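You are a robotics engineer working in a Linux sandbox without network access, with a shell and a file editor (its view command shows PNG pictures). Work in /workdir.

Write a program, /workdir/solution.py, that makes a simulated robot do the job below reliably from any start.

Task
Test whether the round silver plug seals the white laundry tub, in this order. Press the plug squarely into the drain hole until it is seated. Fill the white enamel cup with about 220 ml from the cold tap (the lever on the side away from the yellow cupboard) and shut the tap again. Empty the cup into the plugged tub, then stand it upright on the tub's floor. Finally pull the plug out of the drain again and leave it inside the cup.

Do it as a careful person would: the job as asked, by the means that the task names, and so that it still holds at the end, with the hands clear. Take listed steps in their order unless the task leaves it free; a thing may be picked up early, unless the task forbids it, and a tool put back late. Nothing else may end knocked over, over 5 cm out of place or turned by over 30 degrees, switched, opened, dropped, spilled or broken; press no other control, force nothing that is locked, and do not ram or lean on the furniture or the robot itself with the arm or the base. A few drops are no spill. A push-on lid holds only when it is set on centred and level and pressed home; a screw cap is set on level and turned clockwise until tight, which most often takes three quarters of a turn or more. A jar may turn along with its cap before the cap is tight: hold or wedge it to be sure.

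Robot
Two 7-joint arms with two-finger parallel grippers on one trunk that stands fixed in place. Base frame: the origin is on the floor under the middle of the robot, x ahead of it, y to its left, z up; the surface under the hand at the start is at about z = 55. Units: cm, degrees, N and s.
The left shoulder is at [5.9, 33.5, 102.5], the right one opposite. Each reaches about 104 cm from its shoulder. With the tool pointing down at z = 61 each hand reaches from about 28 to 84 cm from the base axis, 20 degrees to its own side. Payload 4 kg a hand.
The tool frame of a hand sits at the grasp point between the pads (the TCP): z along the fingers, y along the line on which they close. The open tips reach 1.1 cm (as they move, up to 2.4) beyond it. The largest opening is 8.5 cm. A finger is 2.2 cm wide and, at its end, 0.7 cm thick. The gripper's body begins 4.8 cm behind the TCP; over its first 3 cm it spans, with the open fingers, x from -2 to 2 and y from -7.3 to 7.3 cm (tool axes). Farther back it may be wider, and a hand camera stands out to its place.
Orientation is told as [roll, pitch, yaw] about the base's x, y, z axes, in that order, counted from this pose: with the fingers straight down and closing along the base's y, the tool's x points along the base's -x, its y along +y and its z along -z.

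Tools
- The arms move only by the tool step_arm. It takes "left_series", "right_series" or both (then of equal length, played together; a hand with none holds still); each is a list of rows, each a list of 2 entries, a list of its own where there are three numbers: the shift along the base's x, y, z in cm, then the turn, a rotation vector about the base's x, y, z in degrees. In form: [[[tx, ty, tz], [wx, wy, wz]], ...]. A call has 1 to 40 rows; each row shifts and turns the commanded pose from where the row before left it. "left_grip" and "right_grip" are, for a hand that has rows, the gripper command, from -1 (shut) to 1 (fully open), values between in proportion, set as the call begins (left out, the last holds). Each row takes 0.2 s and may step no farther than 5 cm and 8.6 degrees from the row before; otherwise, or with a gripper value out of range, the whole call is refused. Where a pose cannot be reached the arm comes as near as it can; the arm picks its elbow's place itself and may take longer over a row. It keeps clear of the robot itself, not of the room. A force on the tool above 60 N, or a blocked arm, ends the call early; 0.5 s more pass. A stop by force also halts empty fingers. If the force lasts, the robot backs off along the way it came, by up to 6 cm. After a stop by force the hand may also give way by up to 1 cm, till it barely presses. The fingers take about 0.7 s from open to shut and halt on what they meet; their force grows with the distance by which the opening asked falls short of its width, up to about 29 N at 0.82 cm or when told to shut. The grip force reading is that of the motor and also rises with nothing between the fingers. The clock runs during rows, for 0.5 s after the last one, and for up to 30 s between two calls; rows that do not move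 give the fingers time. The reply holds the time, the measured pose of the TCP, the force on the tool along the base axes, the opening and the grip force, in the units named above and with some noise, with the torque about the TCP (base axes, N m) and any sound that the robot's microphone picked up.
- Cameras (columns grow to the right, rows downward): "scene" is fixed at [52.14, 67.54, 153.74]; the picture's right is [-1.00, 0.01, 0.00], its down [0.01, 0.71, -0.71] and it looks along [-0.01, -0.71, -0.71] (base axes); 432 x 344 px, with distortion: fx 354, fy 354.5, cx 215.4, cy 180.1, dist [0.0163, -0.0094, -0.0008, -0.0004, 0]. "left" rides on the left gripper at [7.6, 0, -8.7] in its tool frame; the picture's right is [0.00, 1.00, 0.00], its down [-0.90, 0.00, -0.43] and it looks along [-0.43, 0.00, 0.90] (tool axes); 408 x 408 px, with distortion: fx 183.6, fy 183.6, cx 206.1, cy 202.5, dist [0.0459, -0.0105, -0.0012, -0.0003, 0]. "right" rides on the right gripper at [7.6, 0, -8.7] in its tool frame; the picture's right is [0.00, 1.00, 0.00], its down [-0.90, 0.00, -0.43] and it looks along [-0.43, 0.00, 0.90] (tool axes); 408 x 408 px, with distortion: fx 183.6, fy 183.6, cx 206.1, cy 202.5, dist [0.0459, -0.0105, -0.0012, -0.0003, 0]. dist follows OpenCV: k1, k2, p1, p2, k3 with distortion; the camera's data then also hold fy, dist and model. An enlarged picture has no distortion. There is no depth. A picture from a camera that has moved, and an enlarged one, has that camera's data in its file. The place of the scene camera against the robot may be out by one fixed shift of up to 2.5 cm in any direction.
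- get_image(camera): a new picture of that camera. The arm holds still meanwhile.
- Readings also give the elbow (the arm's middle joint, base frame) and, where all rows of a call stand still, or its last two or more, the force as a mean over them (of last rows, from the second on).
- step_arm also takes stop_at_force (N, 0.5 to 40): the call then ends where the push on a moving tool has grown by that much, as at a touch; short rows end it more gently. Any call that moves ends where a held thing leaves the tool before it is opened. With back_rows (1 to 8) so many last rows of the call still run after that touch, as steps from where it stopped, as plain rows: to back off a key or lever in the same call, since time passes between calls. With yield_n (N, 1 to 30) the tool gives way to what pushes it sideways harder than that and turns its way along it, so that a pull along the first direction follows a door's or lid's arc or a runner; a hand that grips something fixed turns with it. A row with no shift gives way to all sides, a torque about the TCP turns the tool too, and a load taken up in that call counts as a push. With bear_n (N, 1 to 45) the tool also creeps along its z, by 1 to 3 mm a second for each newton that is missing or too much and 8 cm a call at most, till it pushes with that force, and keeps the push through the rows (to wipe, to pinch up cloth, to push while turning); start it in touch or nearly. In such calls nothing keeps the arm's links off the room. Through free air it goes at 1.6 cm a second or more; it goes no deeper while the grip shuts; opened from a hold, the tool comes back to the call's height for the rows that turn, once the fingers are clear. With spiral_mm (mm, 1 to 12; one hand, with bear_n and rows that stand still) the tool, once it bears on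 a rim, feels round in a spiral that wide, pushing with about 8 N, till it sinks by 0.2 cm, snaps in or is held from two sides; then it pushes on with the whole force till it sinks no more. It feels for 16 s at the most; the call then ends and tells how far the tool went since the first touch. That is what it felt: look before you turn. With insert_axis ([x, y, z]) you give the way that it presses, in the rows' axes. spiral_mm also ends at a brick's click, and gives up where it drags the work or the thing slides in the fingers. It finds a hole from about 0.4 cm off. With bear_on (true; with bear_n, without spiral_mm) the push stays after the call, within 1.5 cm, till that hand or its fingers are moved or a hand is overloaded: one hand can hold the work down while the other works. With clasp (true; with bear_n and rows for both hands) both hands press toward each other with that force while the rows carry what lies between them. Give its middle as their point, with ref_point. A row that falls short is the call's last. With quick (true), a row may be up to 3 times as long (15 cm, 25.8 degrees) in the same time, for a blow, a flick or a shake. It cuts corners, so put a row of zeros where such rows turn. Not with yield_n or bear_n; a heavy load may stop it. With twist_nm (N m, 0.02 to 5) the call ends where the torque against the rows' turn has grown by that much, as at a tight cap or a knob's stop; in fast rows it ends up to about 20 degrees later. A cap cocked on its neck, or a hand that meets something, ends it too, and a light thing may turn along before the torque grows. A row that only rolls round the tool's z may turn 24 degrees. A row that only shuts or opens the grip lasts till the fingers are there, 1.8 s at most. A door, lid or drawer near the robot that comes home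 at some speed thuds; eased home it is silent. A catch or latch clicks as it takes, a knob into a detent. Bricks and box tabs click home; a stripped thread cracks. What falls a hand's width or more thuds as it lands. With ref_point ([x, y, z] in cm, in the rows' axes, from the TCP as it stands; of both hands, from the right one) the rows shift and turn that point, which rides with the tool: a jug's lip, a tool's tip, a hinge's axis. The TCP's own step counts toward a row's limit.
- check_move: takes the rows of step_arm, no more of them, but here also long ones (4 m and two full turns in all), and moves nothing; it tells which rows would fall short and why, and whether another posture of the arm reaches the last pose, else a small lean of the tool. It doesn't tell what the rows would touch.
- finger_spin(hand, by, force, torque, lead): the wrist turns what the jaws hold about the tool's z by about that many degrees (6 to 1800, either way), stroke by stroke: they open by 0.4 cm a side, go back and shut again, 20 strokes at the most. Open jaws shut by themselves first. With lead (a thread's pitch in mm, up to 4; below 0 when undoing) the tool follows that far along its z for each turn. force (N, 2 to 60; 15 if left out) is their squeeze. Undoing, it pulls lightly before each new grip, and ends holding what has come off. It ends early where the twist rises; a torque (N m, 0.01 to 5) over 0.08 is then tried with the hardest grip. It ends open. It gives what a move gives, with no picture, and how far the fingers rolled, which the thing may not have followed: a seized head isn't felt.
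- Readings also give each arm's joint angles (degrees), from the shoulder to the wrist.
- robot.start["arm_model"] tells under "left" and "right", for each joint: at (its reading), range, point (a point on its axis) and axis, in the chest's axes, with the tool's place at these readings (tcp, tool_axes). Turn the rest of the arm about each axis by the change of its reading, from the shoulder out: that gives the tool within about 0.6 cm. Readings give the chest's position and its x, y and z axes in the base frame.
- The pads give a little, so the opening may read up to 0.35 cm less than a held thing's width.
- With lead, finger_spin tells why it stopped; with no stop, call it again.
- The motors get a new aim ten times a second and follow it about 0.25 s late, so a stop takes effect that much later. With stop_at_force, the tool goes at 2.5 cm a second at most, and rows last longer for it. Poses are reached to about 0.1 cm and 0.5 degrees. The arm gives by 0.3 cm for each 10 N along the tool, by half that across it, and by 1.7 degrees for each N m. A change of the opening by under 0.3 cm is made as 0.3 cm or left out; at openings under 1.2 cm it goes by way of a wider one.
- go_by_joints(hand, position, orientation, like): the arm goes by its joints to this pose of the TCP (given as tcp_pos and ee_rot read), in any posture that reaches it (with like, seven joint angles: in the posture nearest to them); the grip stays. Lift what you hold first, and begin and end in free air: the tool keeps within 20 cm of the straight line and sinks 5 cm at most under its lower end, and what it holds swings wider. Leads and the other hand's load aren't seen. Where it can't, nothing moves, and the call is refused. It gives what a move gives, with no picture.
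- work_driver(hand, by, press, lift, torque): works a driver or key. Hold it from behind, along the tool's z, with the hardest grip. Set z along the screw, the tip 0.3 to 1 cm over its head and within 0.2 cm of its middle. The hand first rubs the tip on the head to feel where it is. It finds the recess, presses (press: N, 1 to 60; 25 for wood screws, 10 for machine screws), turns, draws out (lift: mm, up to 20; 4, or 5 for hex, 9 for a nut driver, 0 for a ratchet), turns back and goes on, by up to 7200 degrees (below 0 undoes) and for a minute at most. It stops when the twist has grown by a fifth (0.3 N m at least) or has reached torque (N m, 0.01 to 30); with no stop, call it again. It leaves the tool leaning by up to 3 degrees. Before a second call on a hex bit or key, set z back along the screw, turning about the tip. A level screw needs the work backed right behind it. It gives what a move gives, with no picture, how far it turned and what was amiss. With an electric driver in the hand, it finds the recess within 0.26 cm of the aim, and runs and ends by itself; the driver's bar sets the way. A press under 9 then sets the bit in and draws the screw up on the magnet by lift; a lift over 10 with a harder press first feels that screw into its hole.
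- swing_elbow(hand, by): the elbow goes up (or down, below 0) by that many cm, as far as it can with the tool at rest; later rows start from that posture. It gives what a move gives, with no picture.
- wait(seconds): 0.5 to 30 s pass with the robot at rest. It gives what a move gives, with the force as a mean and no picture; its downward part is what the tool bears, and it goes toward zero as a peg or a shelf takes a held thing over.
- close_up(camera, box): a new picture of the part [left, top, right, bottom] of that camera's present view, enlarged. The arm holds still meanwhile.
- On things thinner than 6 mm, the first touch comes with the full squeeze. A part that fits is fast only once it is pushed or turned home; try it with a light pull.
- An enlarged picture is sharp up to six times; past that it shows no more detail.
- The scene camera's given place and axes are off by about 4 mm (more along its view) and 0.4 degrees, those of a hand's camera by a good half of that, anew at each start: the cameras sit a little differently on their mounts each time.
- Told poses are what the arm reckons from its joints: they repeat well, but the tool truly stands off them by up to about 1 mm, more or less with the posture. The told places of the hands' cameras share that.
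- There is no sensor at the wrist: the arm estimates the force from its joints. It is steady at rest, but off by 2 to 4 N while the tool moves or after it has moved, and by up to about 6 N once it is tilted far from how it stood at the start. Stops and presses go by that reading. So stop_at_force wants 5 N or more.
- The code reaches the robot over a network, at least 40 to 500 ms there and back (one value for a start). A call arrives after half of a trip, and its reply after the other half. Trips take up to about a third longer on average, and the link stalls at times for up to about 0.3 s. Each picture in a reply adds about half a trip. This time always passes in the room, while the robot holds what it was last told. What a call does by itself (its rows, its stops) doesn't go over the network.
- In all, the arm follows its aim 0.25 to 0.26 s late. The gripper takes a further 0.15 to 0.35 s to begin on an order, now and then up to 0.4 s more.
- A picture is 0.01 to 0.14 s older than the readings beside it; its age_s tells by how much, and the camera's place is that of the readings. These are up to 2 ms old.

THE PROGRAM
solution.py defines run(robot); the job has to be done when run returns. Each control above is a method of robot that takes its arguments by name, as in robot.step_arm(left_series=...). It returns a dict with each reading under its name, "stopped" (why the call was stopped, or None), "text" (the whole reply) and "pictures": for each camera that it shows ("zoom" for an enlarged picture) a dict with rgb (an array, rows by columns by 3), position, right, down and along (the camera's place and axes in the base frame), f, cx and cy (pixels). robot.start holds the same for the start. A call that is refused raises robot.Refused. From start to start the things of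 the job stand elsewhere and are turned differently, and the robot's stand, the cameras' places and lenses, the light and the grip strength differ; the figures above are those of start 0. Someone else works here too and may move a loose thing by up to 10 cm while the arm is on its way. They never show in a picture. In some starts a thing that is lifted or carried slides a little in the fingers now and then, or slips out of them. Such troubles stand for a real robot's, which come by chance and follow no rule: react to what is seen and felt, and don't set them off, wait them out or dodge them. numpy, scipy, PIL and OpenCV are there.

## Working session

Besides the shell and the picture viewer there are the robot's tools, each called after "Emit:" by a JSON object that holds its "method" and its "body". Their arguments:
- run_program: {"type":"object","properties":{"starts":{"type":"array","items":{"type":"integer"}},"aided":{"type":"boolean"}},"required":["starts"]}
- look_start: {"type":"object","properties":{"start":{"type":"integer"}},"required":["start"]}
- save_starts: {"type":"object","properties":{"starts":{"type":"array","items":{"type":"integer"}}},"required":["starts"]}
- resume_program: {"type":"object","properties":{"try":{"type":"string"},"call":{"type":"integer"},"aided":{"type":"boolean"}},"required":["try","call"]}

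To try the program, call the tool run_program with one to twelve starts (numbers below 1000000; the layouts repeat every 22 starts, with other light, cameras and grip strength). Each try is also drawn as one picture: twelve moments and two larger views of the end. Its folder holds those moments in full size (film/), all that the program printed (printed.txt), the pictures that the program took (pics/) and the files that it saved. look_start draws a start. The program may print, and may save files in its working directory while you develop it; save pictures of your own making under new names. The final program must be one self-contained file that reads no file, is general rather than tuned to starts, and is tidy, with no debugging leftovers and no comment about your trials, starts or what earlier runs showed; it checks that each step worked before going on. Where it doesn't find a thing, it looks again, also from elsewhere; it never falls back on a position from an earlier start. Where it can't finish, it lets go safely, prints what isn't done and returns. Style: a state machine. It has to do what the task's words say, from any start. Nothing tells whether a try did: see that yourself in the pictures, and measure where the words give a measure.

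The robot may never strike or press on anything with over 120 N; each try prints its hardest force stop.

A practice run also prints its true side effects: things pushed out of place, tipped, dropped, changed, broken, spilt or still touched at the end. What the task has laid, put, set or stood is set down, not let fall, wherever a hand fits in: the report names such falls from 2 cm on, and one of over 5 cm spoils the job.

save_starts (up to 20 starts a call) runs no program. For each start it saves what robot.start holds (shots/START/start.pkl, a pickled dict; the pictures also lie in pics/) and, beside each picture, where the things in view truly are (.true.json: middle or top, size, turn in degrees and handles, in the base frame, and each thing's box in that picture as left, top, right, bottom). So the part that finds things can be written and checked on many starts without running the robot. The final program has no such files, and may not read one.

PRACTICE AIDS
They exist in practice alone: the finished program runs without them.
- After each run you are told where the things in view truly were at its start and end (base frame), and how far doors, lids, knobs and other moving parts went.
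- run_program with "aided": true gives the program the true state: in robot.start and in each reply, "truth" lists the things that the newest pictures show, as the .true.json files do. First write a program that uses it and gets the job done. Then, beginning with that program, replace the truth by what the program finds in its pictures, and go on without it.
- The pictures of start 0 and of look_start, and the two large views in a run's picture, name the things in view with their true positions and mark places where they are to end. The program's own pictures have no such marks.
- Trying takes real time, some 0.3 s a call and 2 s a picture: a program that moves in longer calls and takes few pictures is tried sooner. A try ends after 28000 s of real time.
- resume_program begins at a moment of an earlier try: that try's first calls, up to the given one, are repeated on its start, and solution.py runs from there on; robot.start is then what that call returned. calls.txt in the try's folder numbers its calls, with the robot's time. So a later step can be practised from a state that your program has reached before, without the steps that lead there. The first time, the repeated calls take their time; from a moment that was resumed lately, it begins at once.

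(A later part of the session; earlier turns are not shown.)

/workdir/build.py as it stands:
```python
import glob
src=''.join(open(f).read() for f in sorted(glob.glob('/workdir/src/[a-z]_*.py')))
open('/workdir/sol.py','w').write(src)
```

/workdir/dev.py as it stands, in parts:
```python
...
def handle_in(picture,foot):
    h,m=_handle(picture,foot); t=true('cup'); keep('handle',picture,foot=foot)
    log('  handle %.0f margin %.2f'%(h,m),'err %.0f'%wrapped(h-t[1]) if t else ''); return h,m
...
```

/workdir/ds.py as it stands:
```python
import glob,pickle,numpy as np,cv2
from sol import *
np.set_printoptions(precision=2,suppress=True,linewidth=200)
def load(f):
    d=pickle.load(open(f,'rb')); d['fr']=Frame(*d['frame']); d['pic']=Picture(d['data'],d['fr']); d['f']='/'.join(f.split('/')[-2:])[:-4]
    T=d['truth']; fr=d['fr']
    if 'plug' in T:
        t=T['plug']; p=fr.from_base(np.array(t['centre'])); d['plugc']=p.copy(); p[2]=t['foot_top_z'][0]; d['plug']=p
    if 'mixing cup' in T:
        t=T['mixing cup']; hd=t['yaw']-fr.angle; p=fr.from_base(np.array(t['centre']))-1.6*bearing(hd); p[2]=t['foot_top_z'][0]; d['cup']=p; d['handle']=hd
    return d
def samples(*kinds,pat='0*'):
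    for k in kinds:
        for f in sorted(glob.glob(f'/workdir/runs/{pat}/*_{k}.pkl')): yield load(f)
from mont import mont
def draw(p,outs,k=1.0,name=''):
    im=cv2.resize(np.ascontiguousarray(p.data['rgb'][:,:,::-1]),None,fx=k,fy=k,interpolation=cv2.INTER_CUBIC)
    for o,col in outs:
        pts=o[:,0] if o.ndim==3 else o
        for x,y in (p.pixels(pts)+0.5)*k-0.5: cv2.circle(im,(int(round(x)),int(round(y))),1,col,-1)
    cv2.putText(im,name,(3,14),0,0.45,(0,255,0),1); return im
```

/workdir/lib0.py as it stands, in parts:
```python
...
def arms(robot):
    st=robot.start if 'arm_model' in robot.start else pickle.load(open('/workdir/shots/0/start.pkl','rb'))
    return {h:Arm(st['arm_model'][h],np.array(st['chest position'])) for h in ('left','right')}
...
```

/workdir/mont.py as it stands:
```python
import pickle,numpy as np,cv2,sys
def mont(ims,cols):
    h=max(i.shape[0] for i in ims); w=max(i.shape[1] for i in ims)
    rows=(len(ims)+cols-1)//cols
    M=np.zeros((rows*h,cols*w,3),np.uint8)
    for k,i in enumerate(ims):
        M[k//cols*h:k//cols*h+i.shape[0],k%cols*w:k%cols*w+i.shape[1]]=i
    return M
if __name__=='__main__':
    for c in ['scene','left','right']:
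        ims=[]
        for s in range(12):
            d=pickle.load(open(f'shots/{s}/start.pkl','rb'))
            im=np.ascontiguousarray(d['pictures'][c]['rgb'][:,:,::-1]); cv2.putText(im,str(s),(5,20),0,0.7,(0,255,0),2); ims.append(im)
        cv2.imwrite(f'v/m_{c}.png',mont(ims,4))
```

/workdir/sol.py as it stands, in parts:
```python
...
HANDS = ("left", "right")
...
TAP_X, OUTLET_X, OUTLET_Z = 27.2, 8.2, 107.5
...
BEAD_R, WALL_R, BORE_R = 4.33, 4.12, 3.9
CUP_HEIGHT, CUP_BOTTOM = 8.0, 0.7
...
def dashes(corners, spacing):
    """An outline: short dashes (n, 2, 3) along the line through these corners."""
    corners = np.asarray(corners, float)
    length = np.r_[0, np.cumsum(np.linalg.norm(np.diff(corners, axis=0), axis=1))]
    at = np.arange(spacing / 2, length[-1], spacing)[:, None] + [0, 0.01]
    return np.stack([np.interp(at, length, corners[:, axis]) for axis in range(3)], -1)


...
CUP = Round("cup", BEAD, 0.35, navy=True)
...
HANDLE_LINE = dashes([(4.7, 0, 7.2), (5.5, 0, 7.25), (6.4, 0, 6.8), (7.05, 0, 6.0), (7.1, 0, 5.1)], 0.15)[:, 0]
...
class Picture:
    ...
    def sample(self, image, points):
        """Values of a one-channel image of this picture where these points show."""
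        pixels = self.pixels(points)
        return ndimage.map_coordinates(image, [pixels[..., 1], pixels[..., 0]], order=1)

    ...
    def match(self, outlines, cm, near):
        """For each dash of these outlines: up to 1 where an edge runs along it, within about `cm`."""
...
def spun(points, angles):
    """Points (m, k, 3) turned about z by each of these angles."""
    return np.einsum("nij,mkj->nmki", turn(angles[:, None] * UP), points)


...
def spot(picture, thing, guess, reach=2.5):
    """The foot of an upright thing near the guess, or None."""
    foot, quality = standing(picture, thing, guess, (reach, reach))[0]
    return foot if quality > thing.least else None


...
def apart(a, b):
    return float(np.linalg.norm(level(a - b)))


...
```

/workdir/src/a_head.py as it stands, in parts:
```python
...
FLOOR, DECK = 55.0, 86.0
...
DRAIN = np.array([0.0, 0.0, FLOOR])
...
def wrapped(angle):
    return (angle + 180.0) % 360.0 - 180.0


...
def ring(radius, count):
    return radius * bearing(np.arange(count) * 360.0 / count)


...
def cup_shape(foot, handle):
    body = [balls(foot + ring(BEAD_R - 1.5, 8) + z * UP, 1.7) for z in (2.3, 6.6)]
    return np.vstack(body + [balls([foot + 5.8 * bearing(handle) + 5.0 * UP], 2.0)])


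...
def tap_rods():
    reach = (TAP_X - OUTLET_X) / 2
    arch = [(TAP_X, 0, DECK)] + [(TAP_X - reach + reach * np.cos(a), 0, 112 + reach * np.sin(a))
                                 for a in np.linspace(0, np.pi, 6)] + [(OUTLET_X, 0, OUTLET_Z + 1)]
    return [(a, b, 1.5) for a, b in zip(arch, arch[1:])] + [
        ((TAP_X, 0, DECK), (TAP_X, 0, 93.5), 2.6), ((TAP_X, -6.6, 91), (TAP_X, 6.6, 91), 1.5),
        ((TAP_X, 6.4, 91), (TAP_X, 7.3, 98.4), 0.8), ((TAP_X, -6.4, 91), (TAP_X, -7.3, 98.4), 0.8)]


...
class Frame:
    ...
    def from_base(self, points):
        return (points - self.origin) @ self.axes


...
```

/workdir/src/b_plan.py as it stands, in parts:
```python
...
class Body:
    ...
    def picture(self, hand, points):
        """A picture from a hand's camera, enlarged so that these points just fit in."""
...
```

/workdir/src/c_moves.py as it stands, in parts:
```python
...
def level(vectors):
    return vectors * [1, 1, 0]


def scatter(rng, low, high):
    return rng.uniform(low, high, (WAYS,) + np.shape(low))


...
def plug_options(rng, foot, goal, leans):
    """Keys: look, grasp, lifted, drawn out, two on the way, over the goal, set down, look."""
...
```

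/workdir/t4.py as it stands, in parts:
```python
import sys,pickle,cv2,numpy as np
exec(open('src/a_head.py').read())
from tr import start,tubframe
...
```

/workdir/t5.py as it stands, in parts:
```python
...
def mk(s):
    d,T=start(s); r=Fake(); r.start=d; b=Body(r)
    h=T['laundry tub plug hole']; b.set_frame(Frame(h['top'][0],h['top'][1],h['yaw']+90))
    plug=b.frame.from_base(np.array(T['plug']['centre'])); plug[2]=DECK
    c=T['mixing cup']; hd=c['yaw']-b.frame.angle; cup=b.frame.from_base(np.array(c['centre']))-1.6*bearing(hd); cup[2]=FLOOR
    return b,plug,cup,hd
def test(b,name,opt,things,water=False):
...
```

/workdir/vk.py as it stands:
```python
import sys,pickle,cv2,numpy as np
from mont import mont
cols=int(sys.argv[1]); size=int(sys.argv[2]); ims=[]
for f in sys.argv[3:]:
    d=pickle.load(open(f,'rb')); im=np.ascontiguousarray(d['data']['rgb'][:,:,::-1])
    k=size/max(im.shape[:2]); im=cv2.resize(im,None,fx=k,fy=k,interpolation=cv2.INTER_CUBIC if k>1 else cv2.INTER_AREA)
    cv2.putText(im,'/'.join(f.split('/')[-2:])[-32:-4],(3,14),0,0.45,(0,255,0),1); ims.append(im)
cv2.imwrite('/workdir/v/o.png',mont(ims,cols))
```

```bash
cd /workdir && cat > e9.py <<'E'
from ds import *
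ims=[]
for d in samples('handle',pat='020*'):
    p=d['pic']; h,m=handle_in(p,d['foot'])
    line=lambda a:(spun(HANDLE_LINE[::3,None],np.array([a]))[0,:,0]+d['foot'])
    ims.append(draw(p,[(line(h),(0,0,255))],340/len(p.rgb),d['f'][4:]+' e%d m%.2f'%(wrapped(h-d['handle']),m)))
cv2.imwrite('v/o.png',mont(ims,5))
E
python3 e9.py
```

```text
(no output)
```

View /workdir/v/o.png

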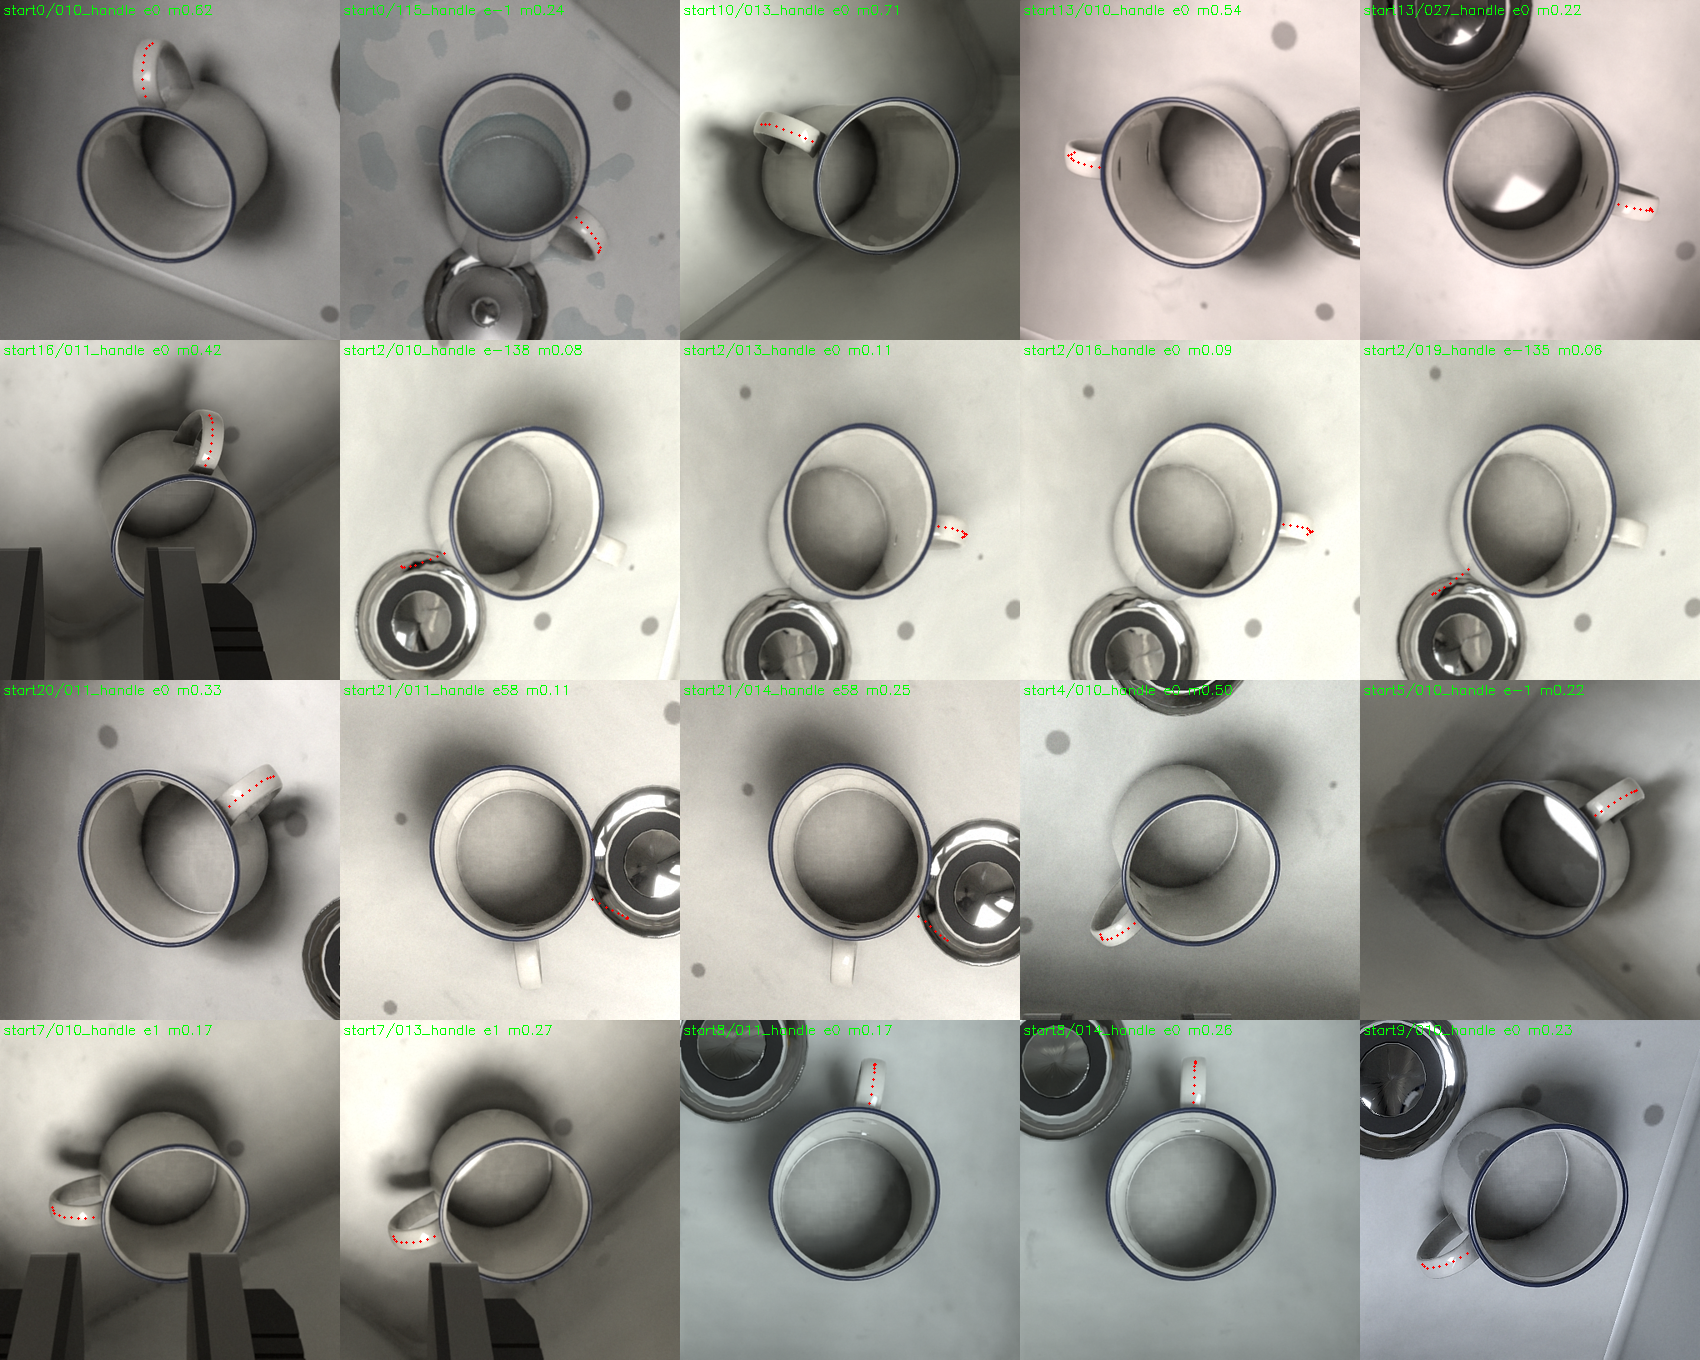

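```bash
cd /workdir && cat > e10.py <<'E'
from ds import *
import sys
def handle2(picture, foot, gain=0.25, bias=0.2, lo=0.85, hi=1.0, edge=0.0):
    angles = np.arange(0.0, 360.0, 1.5)
    across = np.outer([-1.15, -0.85, -0.45, -0.15, 0.15, 0.45, 0.85, 1.15], [0, 1, 0])
    points = spun(HANDLE_LINE[:, None] + across, angles) + foot
    light=picture.sample(picture.light, points)
    steps = np.abs(np.diff(light, axis=-1))
    sides = np.tanh((steps[..., [1, 5]] - steps[..., [0, 6]] - steps[..., [2, 4]]) / gain + bias)
    rays = points[..., [0, 7], :] - picture.position
    at_rim = picture.position + rays * (foot[2] + CUP_HEIGHT - picture.position[2]) / rays[..., 2:]
    shown = np.linalg.norm(level(at_rim - foot), axis=-1) > BEAD_R + 0.3
    white=np.clip((light[...,2:6].min(-1)/np.median(light)-lo)/(hi-lo),0,1)
    sides=np.maximum(sides,0)
    if edge:
        D=dashes([(4.7, 0, 7.2), (5.5, 0, 7.25), (6.4, 0, 6.8), (7.05, 0, 6.0), (7.1, 0, 5.1)], 0.15)
        e=np.stack([picture.match(spun(D+[0,y,0],angles)+foot,0.08,foot) for y in(-0.65,0.65)],-1)
        sides=sides+edge*np.maximum(e,0)
    sides = (sides * shown*white[...,None]).sum(1) / (shown.sum(1) + 4)
    scores = sides.min(1) + 0.3 * sides.max(1)
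    best = angles[scores.argmax()]
    return best, scores.max() - scores[np.abs(wrapped(angles - best)) > 25].max()
S=[]; last=None
for d in samples('handle','spotcup',pat='020*'):
    if d['truth']['mixing cup']['tilt']>1: continue
    p=d['pic']; f=d['foot'] if 'foot' in d else spot(p,CUP,d['guess'])
    if f is None or apart(f,d['cup'])>0.7: continue
    key=(d['f'][:12],tuple(p.position.round()))
    if key==last: continue
    last=key
    p.data=dict(p.data,rgb=None); p.rgb=None; p.smeared={}
    S.append((p,f,d['handle'],d['kind'],d['f']))
print(len(S))
for kw in [dict(lo=-1,hi=0),dict(),dict(lo=0.9,hi=1.0),dict(lo=0.75,hi=0.95),dict(gain=0.15),dict(gain=0.15,bias=0),dict(edge=1),dict(edge=0.5,gain=0.15),dict(edge=1,gain=0.15,bias=0.1)]:
    r=np.array([(abs(wrapped(h-t)),m,k=='handle') for p,f,t,k,n in S for h,m in [handle2(p,f,**kw)]])
    for sel,name in((r[:,2]>0,'seek'),(r[:,2]==0,'near')):
        ok=r[sel,0]<12; m=r[sel,1]
        print(kw,name,'right %d/%d'%(ok.sum(),len(ok)),'margin pct',np.percentile(m[ok],[0,10,50]),'wrong margins',np.sort(m[~ok])[::-1][:4])
E
python3 e10.py
```

```text
135
{'lo': -1, 'hi': 0} seek right 16/20 margin pct [0.09 0.14 0.25] wrong margins [0.25 0.11 0.08 0.06]
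{'lo': -1, 'hi': 0} near right 67/115 margin pct [0.   0.07 0.24] wrong margins [0.55 0.36 0.3  0.28]
{} seek right 19/20 margin pct [0.   0.16 0.41] wrong margins [0.06]
{} near right 77/115 margin pct [0.   0.05 0.3 ] wrong margins [0.37 0.24 0.24 0.19]
{'lo': 0.9, 'hi': 1.0} seek right 18/20 margin pct [0.1  0.18 0.45] wrong margins [0.06 0.01]
{'lo': 0.9, 'hi': 1.0} near right 69/115 margin pct [0.01 0.09 0.31] wrong margins [0.36 0.24 0.24 0.2 ]
{'lo': 0.75, 'hi': 0.95} seek right 19/20 margin pct [0.02 0.14 0.4 ] wrong margins [0.06]
{'lo': 0.75, 'hi': 0.95} near right 83/115 margin pct [0.02 0.08 0.3 ] wrong margins [0.25 0.23 0.18 0.18]
{'gain': 0.15} seek right 19/20 margin pct [0.06 0.15 0.38] wrong margins [0.07]
{'gain': 0.15} near right 76/115 margin pct [0.   0.05 0.29] wrong margins [0.35 0.25 0.19 0.18]
{'gain': 0.15, 'bias': 0} seek right 19/20 margin pct [0.03 0.22 0.44] wrong margins [0.05]
{'gain': 0.15, 'bias': 0} near right 79/115 margin pct [0.01 0.06 0.32] wrong margins [0.37 0.25 0.24 0.21]
{'edge': 1} seek right 20/20 margin pct [0.35 0.48 0.96] wrong margins []
{'edge': 1} near right 91/115 margin pct [0.   0.17 0.65] wrong margins [0.46 0.44 0.31 0.16]
{'edge': 0.5, 'gain': 0.15} seek right 20/20 margin pct [0.19 0.29 0.62] wrong margins []
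{'edge': 0.5, 'gain': 0.15} near right 88/115 margin pct [0.02 0.08 0.45] wrong margins [0.42 0.35 0.21 0.17]
{'edge': 1, 'gain': 0.15, 'bias': 0.1} seek right 20/20 margin pct [0.41 0.51 0.95] wrong margins []
{'edge': 1, 'gain': 0.15, 'bias': 0.1} near right 90/115 margin pct [0.08 0.19 0.68] wrong margins [0.46 0.44 0.31 0.17]
```

```bash
cd /workdir && cat > e11.py <<'E'
exec(open('e10.py').read().split('for kw in')[0])
LINE=dashes([(4.7, 0, 7.2), (5.5, 0, 7.25), (6.4, 0, 6.8), (7.05, 0, 6.0), (7.1, 0, 5.1)], 0.15)
def handle3(picture, foot, half=0.65, cm=0.08, lo=0.75,hi=0.95,w=0.3):
    angles = np.arange(0.0, 360.0, 1.5)
    left,middle,right=(spun(LINE+[0,y,0],angles)+foot for y in (half,0,-half))
    rays=middle[:,:,0]-picture.position
    at_rim = picture.position + rays * (foot[2] + CUP_HEIGHT - picture.position[2]) / rays[..., 2:]
    shown = np.linalg.norm(level(at_rim - foot), axis=-1) > BEAD_R + 0.3
    light=picture.sample(picture.light,middle[:,:,0])
    white=np.clip((light/np.median(light)-lo)/(hi-lo),0,1)
    sides=np.array([(np.maximum(picture.match(s,cm,foot),0)*shown*white).sum(1)/(shown.sum(1)+4) for s in (left,right)])
    scores=sides.min(0)+w*sides.max(0)
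    best = angles[scores.argmax()]
    return best, scores.max() - scores[np.abs(wrapped(angles - best)) > 25].max()
for kw in [dict(),dict(half=0.6),dict(half=0.7),dict(cm=0.12),dict(lo=0.85,hi=1),dict(w=0.6),dict(w=0)]:
    r=np.array([(abs(wrapped(h-t)),m,k=='handle') for p,f,t,k,n in S for h,m in [handle3(p,f,**kw)]])
    for sel,name in((r[:,2]>0,'seek'),(r[:,2]==0,'near')):
        ok=r[sel,0]<12; m=r[sel,1]
        print(kw,name,'right %d/%d'%(ok.sum(),len(ok)),'margin pct',np.percentile(m[ok],[0,10,50]),'wrong margins',np.sort(m[~ok])[::-1][:4])
E
python3 e11.py
```

```text
135
{} seek right 20/20 margin pct [0.1  0.25 0.47] wrong margins []
{} near right 102/115 margin pct [0.   0.11 0.35] wrong margins [0.23 0.17 0.15 0.13]
{'half': 0.6} seek right 20/20 margin pct [0.2  0.26 0.38] wrong margins []
{'half': 0.6} near right 102/115 margin pct [0.   0.1  0.29] wrong margins [0.22 0.18 0.18 0.15]
{'half': 0.7} seek right 19/20 margin pct [0.08 0.17 0.4 ] wrong margins [0.01]
{'half': 0.7} near right 99/115 margin pct [0.01 0.09 0.3 ] wrong margins [0.31 0.14 0.14 0.14]
{'cm': 0.12} seek right 20/20 margin pct [0.18 0.31 0.61] wrong margins []
{'cm': 0.12} near right 101/115 margin pct [0.   0.16 0.41] wrong margins [0.25 0.2  0.12 0.12]
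{'lo': 0.85, 'hi': 1} seek right 20/20 margin pct [0.15 0.28 0.49] wrong margins []
{'lo': 0.85, 'hi': 1} near right 98/115 margin pct [0.02 0.14 0.36] wrong margins [0.21 0.17 0.15 0.15]
{'w': 0.6} seek right 20/20 margin pct [0.13 0.25 0.58] wrong margins []
{'w': 0.6} near right 100/115 margin pct [0.03 0.14 0.42] wrong margins [0.31 0.25 0.24 0.22]
{'w': 0} seek right 20/20 margin pct [0.04 0.19 0.37] wrong margins []
{'w': 0} near right 102/115 margin pct [0.01 0.08 0.27] wrong margins [0.15 0.13 0.13 0.12]
```

```bash
cd /workdir && cat tr.py | head -20; grep -E "STATE|SETBACK|NOWAY|engage" runs/020_start20/log.txt | cut -c1-200 | head -20; grep -E "STATE|SETBACK|NOWAY|engage" runs/020_start21/log.txt | cut -c1-200 | sed -n 12,40p; cat > t7.py <<'E'
from t5 import *
for s in range(22):
    b,plug,cup,hd=mk(s); print(s,'plug',plug.round(1)[:2],'cup',cup.round(1)[:2],'frame',b.frame.origin.round()[:2],round(b.frame.angle),'shoulders',[b.arms[h].points[1].round().tolist() for h in HANDS])
E
python3 t7.py
```

```text
import json,pickle,numpy as np
from lib0 import *
def start(s):
    T={}
    for c in ['scene','left','right']:
        for t in json.load(open(f'/workdir/shots/{s}/pics/000_{c}.true.json'))['things']: T.setdefault(t['name'],t)
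    d=pickle.load(open(f'/workdir/shots/{s}/start.pkl','rb'))
    return d,T
def tubframe(T):
    h=T['laundry tub plug hole']; a=h['yaw']+90
    return np.array([h['top'][0],h['top'][1],0.]),rv([0,0,a])
STATE find_tub t0 #0
STATE survey t0 #0
  engage take_view left #5 cpu 0.6 key [ -5.62   8.1  103.56 -68.85   9.95 -87.32] q [ 29.  27.  -2.  74.  -5.  71. 132.]
STATE place_plug t15 #8
  engage take_view left #9 cpu 0.3 key [ -5.67   4.15  98.03 -44.31   7.04 -65.43] q [ 36.  32.  -1.  75.  -1.  66. 122.]
  engage take_view left #12 cpu 0.3 key [ 11.28  17.34 111.92  -2.11  30.97 -77.57] q [33. 26. 16. 68.  3. 58. 83.]
  NOWAY move_plug
  NOWAY move_plug
SETBACK place_plug no free way was found #14
STATE recover t20 #14
STATE place_plug t20 #14
  NOWAY move_plug
  NOWAY move_plug
SETBACK place_plug no free way was found #14
STATE recover t20 #14
STATE place_plug t20 #14
  NOWAY move_plug
  NOWAY move_plug
SETBACK place_plug no free way was found #14
STATE recover t20 #14
STATE press_plug t102 #54
  engage press_plug left #57 cpu 0.5 key [   0.11   -0.05   60.09 -171.32    0.      0.  ] q [ -2.  53.  12.  97. -18.  32. -74.]
STATE place_cup t122 #64
  engage move_cup left #68 cpu 2.3 key [-10.96  10.41  67.14 196.66  16.42 180.  ] q [  4.  45.  20. 124. 108. -32. -28.]
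STATE place_cup t161 #82
STATE fill_cup t161 #82
  engage fill_cup left #87 cpu 0.9 key [ 26.16  -7.42  97.58  11.87  85.65 180.  ] q [  19.   71.   40.   59.   46.   82. -117.]
  NOWAY fill_cup
SETBACK fill_cup no free way was found #88
STATE recover t178 #88
STATE fill_cup t178 #88
  engage fill_cup left #89 cpu 0.5 key [ 26.12  -7.43  97.62  12.06  83.79 180.  ] q [  19.   70.   39.   59.   46.   81. -116.]
  NOWAY fill_cup
SETBACK fill_cup no free way was found #89
STATE recover t183 #89
STATE fill_cup t183 #89
  engage fill_cup left #90 cpu 0.4 key [ 26.06  -7.45  97.65  12.22  82.66 180.  ] q [  18.   70.   39.   58.   45.   82. -115.]
  NOWAY fill_cup
SETBACK fill_cup no free way was found #90
STATE recover t189 #90
STATE fill_cup t189 #90
  engage fill_cup left #91 cpu 0.5 key [ 26.14  -7.43  97.69  12.5   80.11 180.  ] q [  18.   68.   38.   58.   44.   81. -114.]
  engage fill_cup right #95 cpu 0.3 key [-16.46   6.92  87.52 -16.54  44.2  144.81] q [ 41.  45.  -7.  91. -76.  15. 135.]
STATE empty_cup t281 #122
  engage empty_cup left #129 cpu 2.5 key [  8.84   4.22  67.18  -4.23  43.69 180.  ] q [  29.   62.   30.  108.   41.   26. -138.]
STATE stow_plug t354 #149
  engage stow_plug left #152 cpu 0.9 key [ -0.01  -0.07  59.1  -36.4    1.09 180.  ] q [ 10.  55.  30.  99. -41.  37. -10.]
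STATE stow_plug t391 #163
STATE clear_hands t391 #163
0 plug [26.3 10.1] cup [  8.6 -10.4] frame [51.  0.] 0 shoulders [[-45.0, 34.0, 102.0], [-45.0, -34.0, 102.0]]
1 plug [25.6 19.2] cup [  4.2 -14. ] frame [65. -6.] 45 shoulders [[-14.0, 70.0, 102.0], [-61.0, 22.0, 102.0]]
2 plug [28.1 20.3] cup [3.8 7.3] frame [65.  1.] 45 shoulders [[-19.0, 65.0, 102.0], [-66.0, 17.0, 102.0]]
3 plug [23.9 17.9] cup [11.3  1.1] frame [56. -5.] 0 shoulders [[-50.0, 38.0, 102.0], [-50.0, -29.0, 102.0]]
4 plug [25.2 16.5] cup [  2.1 -11.1] frame [65. -6.] 45 shoulders [[-14.0, 70.0, 102.0], [-61.0, 22.0, 102.0]]
5 plug [29.1 16.3] cup [-18.2 -19.5] frame [51.  0.] 0 shoulders [[-46.0, 33.0, 102.0], [-45.0, -33.0, 102.0]]
6 plug [27.3  8.3] cup [-16.    3.5] frame [65. -6.] 45 shoulders [[-13.0, 70.0, 102.0], [-61.0, 22.0, 102.0]]
7 plug [29.2 11.7] cup [-11.5 -17.9] frame [68. -3.] 45 shoulders [[-18.0, 70.0, 102.0], [-66.0, 22.0, 102.0]]
8 plug [26.8 14.2] cup [-9.1 -7.3] frame [65. -6.] 45 shoulders [[-13.0, 70.0, 102.0], [-60.0, 22.0, 102.0]]
9 plug [24.1 13.1] cup [ 8.2 -4.2] frame [65. -6.] 45 shoulders [[-13.0, 70.0, 102.0], [-61.0, 22.0, 102.0]]
10 plug [23.8 14.7] cup [-20.7 -12.6] frame [72. -6.] 45 shoulders [[-18.0, 75.0, 102.0], [-65.0, 27.0, 102.0]]
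11 plug [24.8 23. ] cup [-18.7  -1.3] frame [65. -6.] 45 shoulders [[-13.0, 70.0, 102.0], [-61.0, 22.0, 102.0]]
12 plug [28.8 10.7] cup [-19.6   0.4] frame [65. -6.] 45 shoulders [[-13.0, 70.0, 102.0], [-61.0, 22.0, 102.0]]
13 plug [25.8  6.9] cup [ 1.5 -8.3] frame [61.  0.] 0 shoulders [[-55.0, 33.0, 102.0], [-55.0, -34.0, 102.0]]
14 plug [29.4 22.5] cup [-9.8  1.5] frame [65. -6.] 45 shoulders [[-14.0, 70.0, 102.0], [-61.0, 22.0, 102.0]]
15 plug [26.5 15.3] cup [ -9.9 -17.3] frame [65. -6.] 45 shoulders [[-13.0, 70.0, 102.0], [-61.0, 22.0, 102.0]]
16 plug [23.3  5.8] cup [-12.4 -18.9] frame [65. -6.] 45 shoulders [[-13.0, 70.0, 102.0], [-61.0, 22.0, 102.0]]
17 plug [24.1 13.5] cup [  7.9 -14.2] frame [65. -6.] 45 shoulders [[-13.0, 70.0, 102.0], [-61.0, 22.0, 102.0]]
18 plug [24.4 11.9] cup [-15.1   6.1] frame [61.  0.] 0 shoulders [[-55.0, 34.0, 102.0], [-55.0, -33.0, 102.0]]
19 plug [26.4 15. ] cup [-11.8 -10.5] frame [65. -6.] 45 shoulders [[-13.0, 69.0, 102.0], [-60.0, 22.0, 102.0]]
20 plug [28.6  7.3] cup [ -2.6 -12.1] frame [56. -5.] 0 shoulders [[-50.0, 38.0, 102.0], [-51.0, -28.0, 102.0]]
21 plug [24.2 17.4] cup [-1.1  8.5] frame [55. 41.] 90 shoulders [[-8.0, 49.0, 102.0], [-75.0, 49.0, 102.0]]
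```

```bash
cd /workdir && ls runs/020_start20/*.pkl runs/020_start20/pics; python3 vk.py 3 560 runs/020_start20/013_seekplug.pkl runs/020_start20/014_spotplug.pkl runs/020_start13/0*_seekplug.pkl runs/020_start13/03[0-3]_spotplug.pkl runs/020_start16/01[34]_s*plug.pkl
```

```text
runs/020_start20/008_spotdrain.pkl
runs/020_start20/010_seekcup.pkl
runs/020_start20/011_handle.pkl
runs/020_start20/011_spotcup.pkl
runs/020_start20/013_seekplug.pkl
runs/020_start20/014_spotplug.pkl

runs/020_start20/pics:
000_left.json
000_left.png
000_right.json
000_right.png
000_scene.json
000_scene.png
008_zoom.json
008_zoom.png
009_zoom.json
009_zoom.png
010_zoom.json
010_zoom.png
012_zoom.json
012_zoom.png
013_zoom.json
013_zoom.png
016_zoom.json
016_zoom.png
017_zoom.json
017_zoom.png
```

View /workdir/v/o.png

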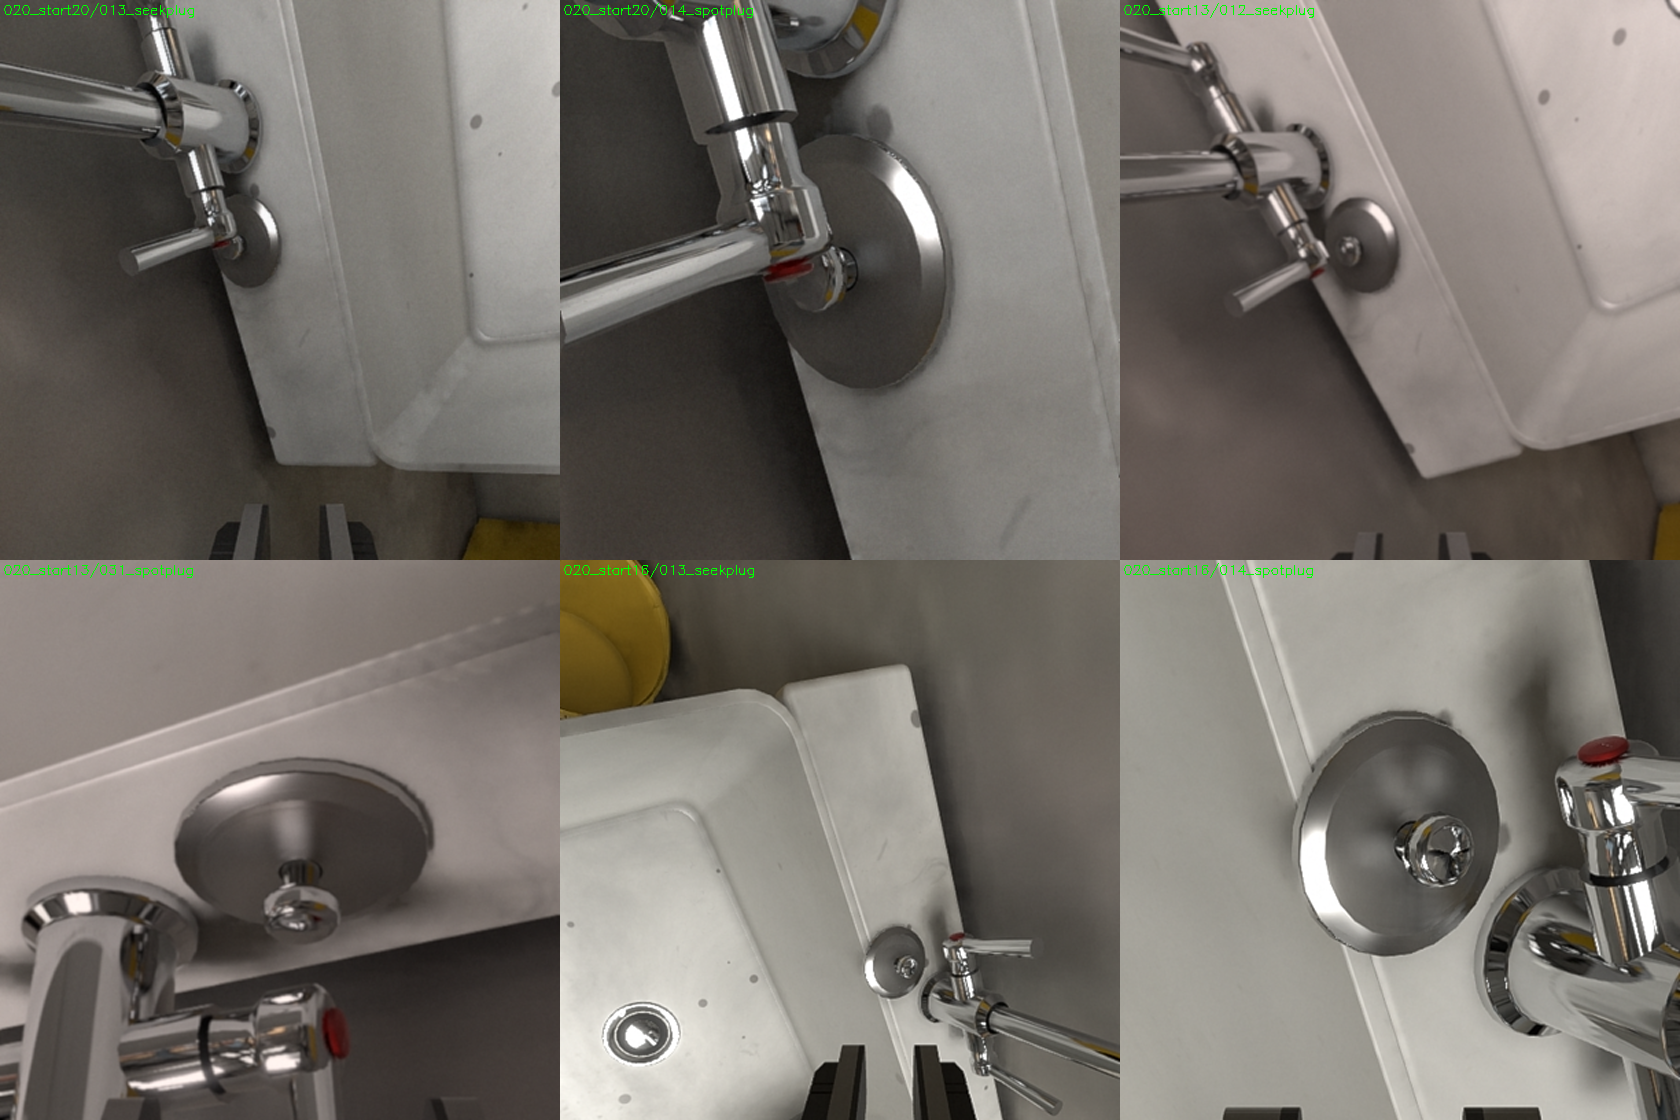

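```bash
cd /workdir && cat > e12.py <<'E'
from ds import *
def yring(y,r,n=24): a=np.arange(n)*2*np.pi/n; return np.c_[TAP_X+r*np.cos(a),np.full(n,y),91+r*np.sin(a)]
ims=[]
for f in ['020_start20/014_spotplug','020_start13/031_spotplug','020_start16/014_spotplug']:
    d=load(f'/workdir/runs/{f}.pkl'); p=d['pic']
    off=d['fr'].from_base(np.array(d['truth']['hot tap']['pivot']))-[TAP_X,4.1,91]; print(off)
    o=[(yring(4.1,1.2)+off,(0,255,0)),(yring(5.7,1.0)+off,(255,255,0)),(yring(7.2,1.0)+off,(0,255,255)),(ring(2.0,40)+[TAP_X,0,87]+off,(255,0,255)),(ring(2.0,40)+[TAP_X,0,92]+off,(255,0,255)),(ring(2.8,40)+[TAP_X,0,86]+off,(255,0,0)),
       (np.linspace([TAP_X,6.4,91],[TAP_X,7.3,98.4],20)+off,(0,0,255))]
    ims.append(draw(p,o,640/len(p.rgb),f))
cv2.imwrite('v/o.png',mont(ims,3))
E
python3 e12.py
```

```text
[0.19 0.07 0.  ]
[ 0.29 -0.1   0.  ]
[ 0.21 -0.15 -0.  ]
```

View /workdir/v/o.png

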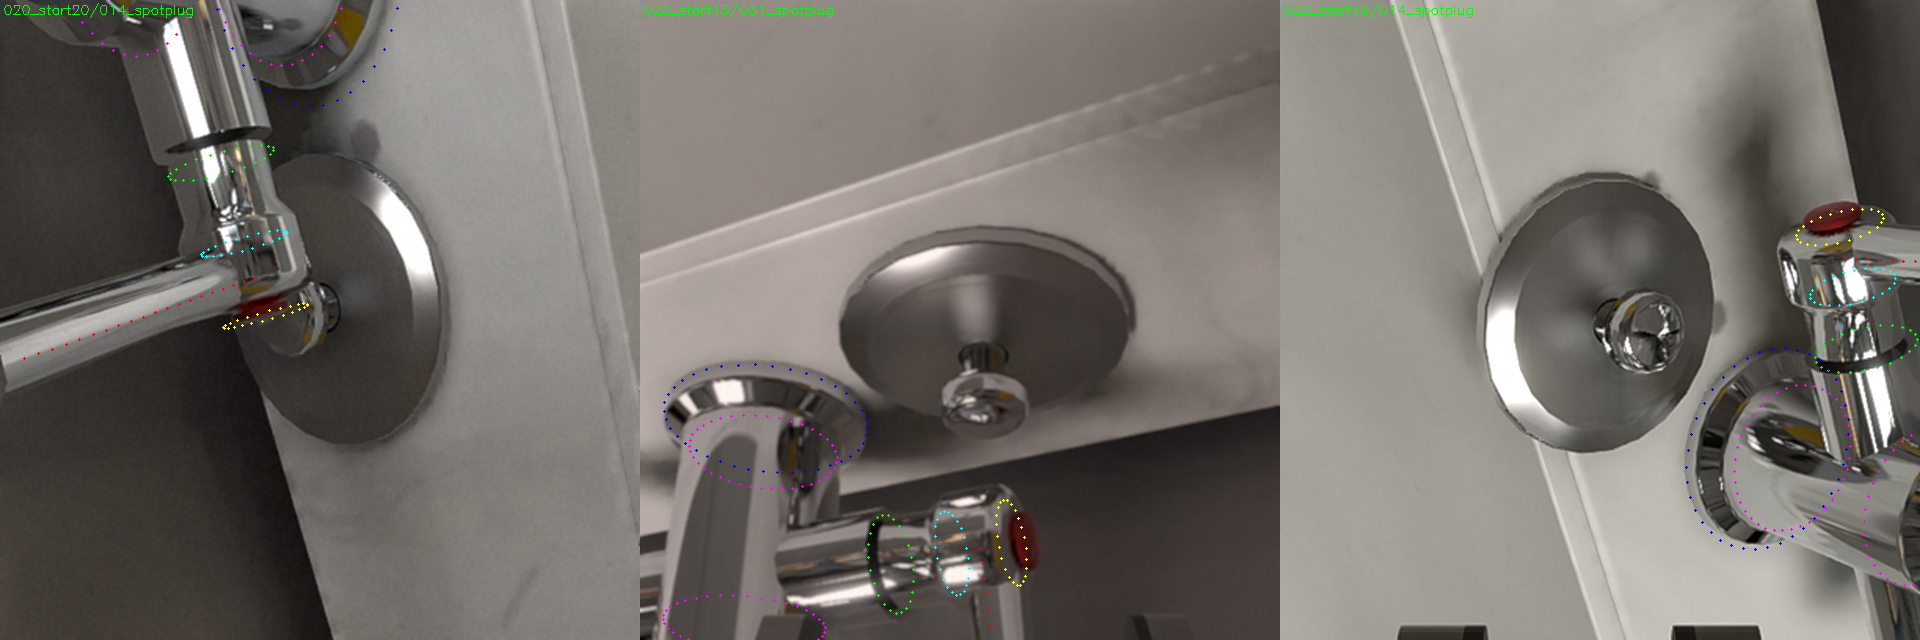

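```bash
cd /workdir && cp -r src src_v2 && python3 - <<'E'
import re
p='src/a_head.py'; s=open(p).read()
s=s.replace("((TAP_X, 0, DECK), (TAP_X, 0, 93.5), 2.6), ((TAP_X, -6.6, 91), (TAP_X, 6.6, 91), 1.5),","((TAP_X, 0, DECK), (TAP_X, 0, 93.5), 2.4), ((TAP_X, -6.3, 91), (TAP_X, 6.3, 91), 1.25),")
open(p,'w').write(s)
E
python3 build.py && cat > t8.py <<'E'
from t5 import *
def two(b,plug): return plug_options(b.rng,plug,scatter(b.rng, [25, 14, DECK], [27, 20, DECK]) * [1, np.sign(plug[1]), 1], (30, 85))
for s in map(int,sys.argv[1:]):
    b,plug,cup,hd=mk(s); print(s,plug.round(1))
    test(b,'direct',plug_options(b.rng,plug,DRAIN,(0,52)),[cup_shape(cup,hd)])
    test(b,'two',two(b,plug),[cup_shape(cup,hd)])
E
python3 t8.py 20 6 13 16
```

```text
20 [28.6  7.3 86. ]
  direct 1.2s l n=0 -- | r n=0 --
  two    1.1s l n=0 -- | r n=0 --
6 [27.3  8.3 86. ]
  direct 2.8s l n=30 8.3 [-68, 22, 180] q[6, 40, -3, 62, -4, 58, 17] | r n=0 --
  two    3.2s l n=243 5.7 [-70, 42, 180] q[14, 29, 17, 99, -64, 26, 76] | r n=23 8.9 [-40, 55, 180] q[28, 70, -69, 65, 119, 78, -93]
13 [25.8  6.9 86. ]
  direct 2.4s l n=37 9.9 [-27, 32, 0] q[33, 54, 53, 52, -60, 62, -142] | r n=0 --
  two    2.9s l n=308 5.6 [-22, 39, 180] q[32, 45, 34, 70, -49, 38, 38] | r n=24 10.9 [-11, 74, 180] q[49, 66, -3, 64, 97, 60, -127]
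16 [23.3  5.8 86. ]
  direct 5.8s l n=182 5.5 [-28, 27, 0] q[37, 41, 26, 64, -1, 56, 142] | r n=104 7.9 [-21, 31, 180] q[23, 56, -42, 46, 50, 61, -33]
  two    4.0s l n=316 4.1 [-28, 34, 180] q[21, 37, -13, 76, 44, 51, -70] | r n=447 4.8 [-25, 41, 180] q[48, 44, 15, 69, 6, 30, -24]
```

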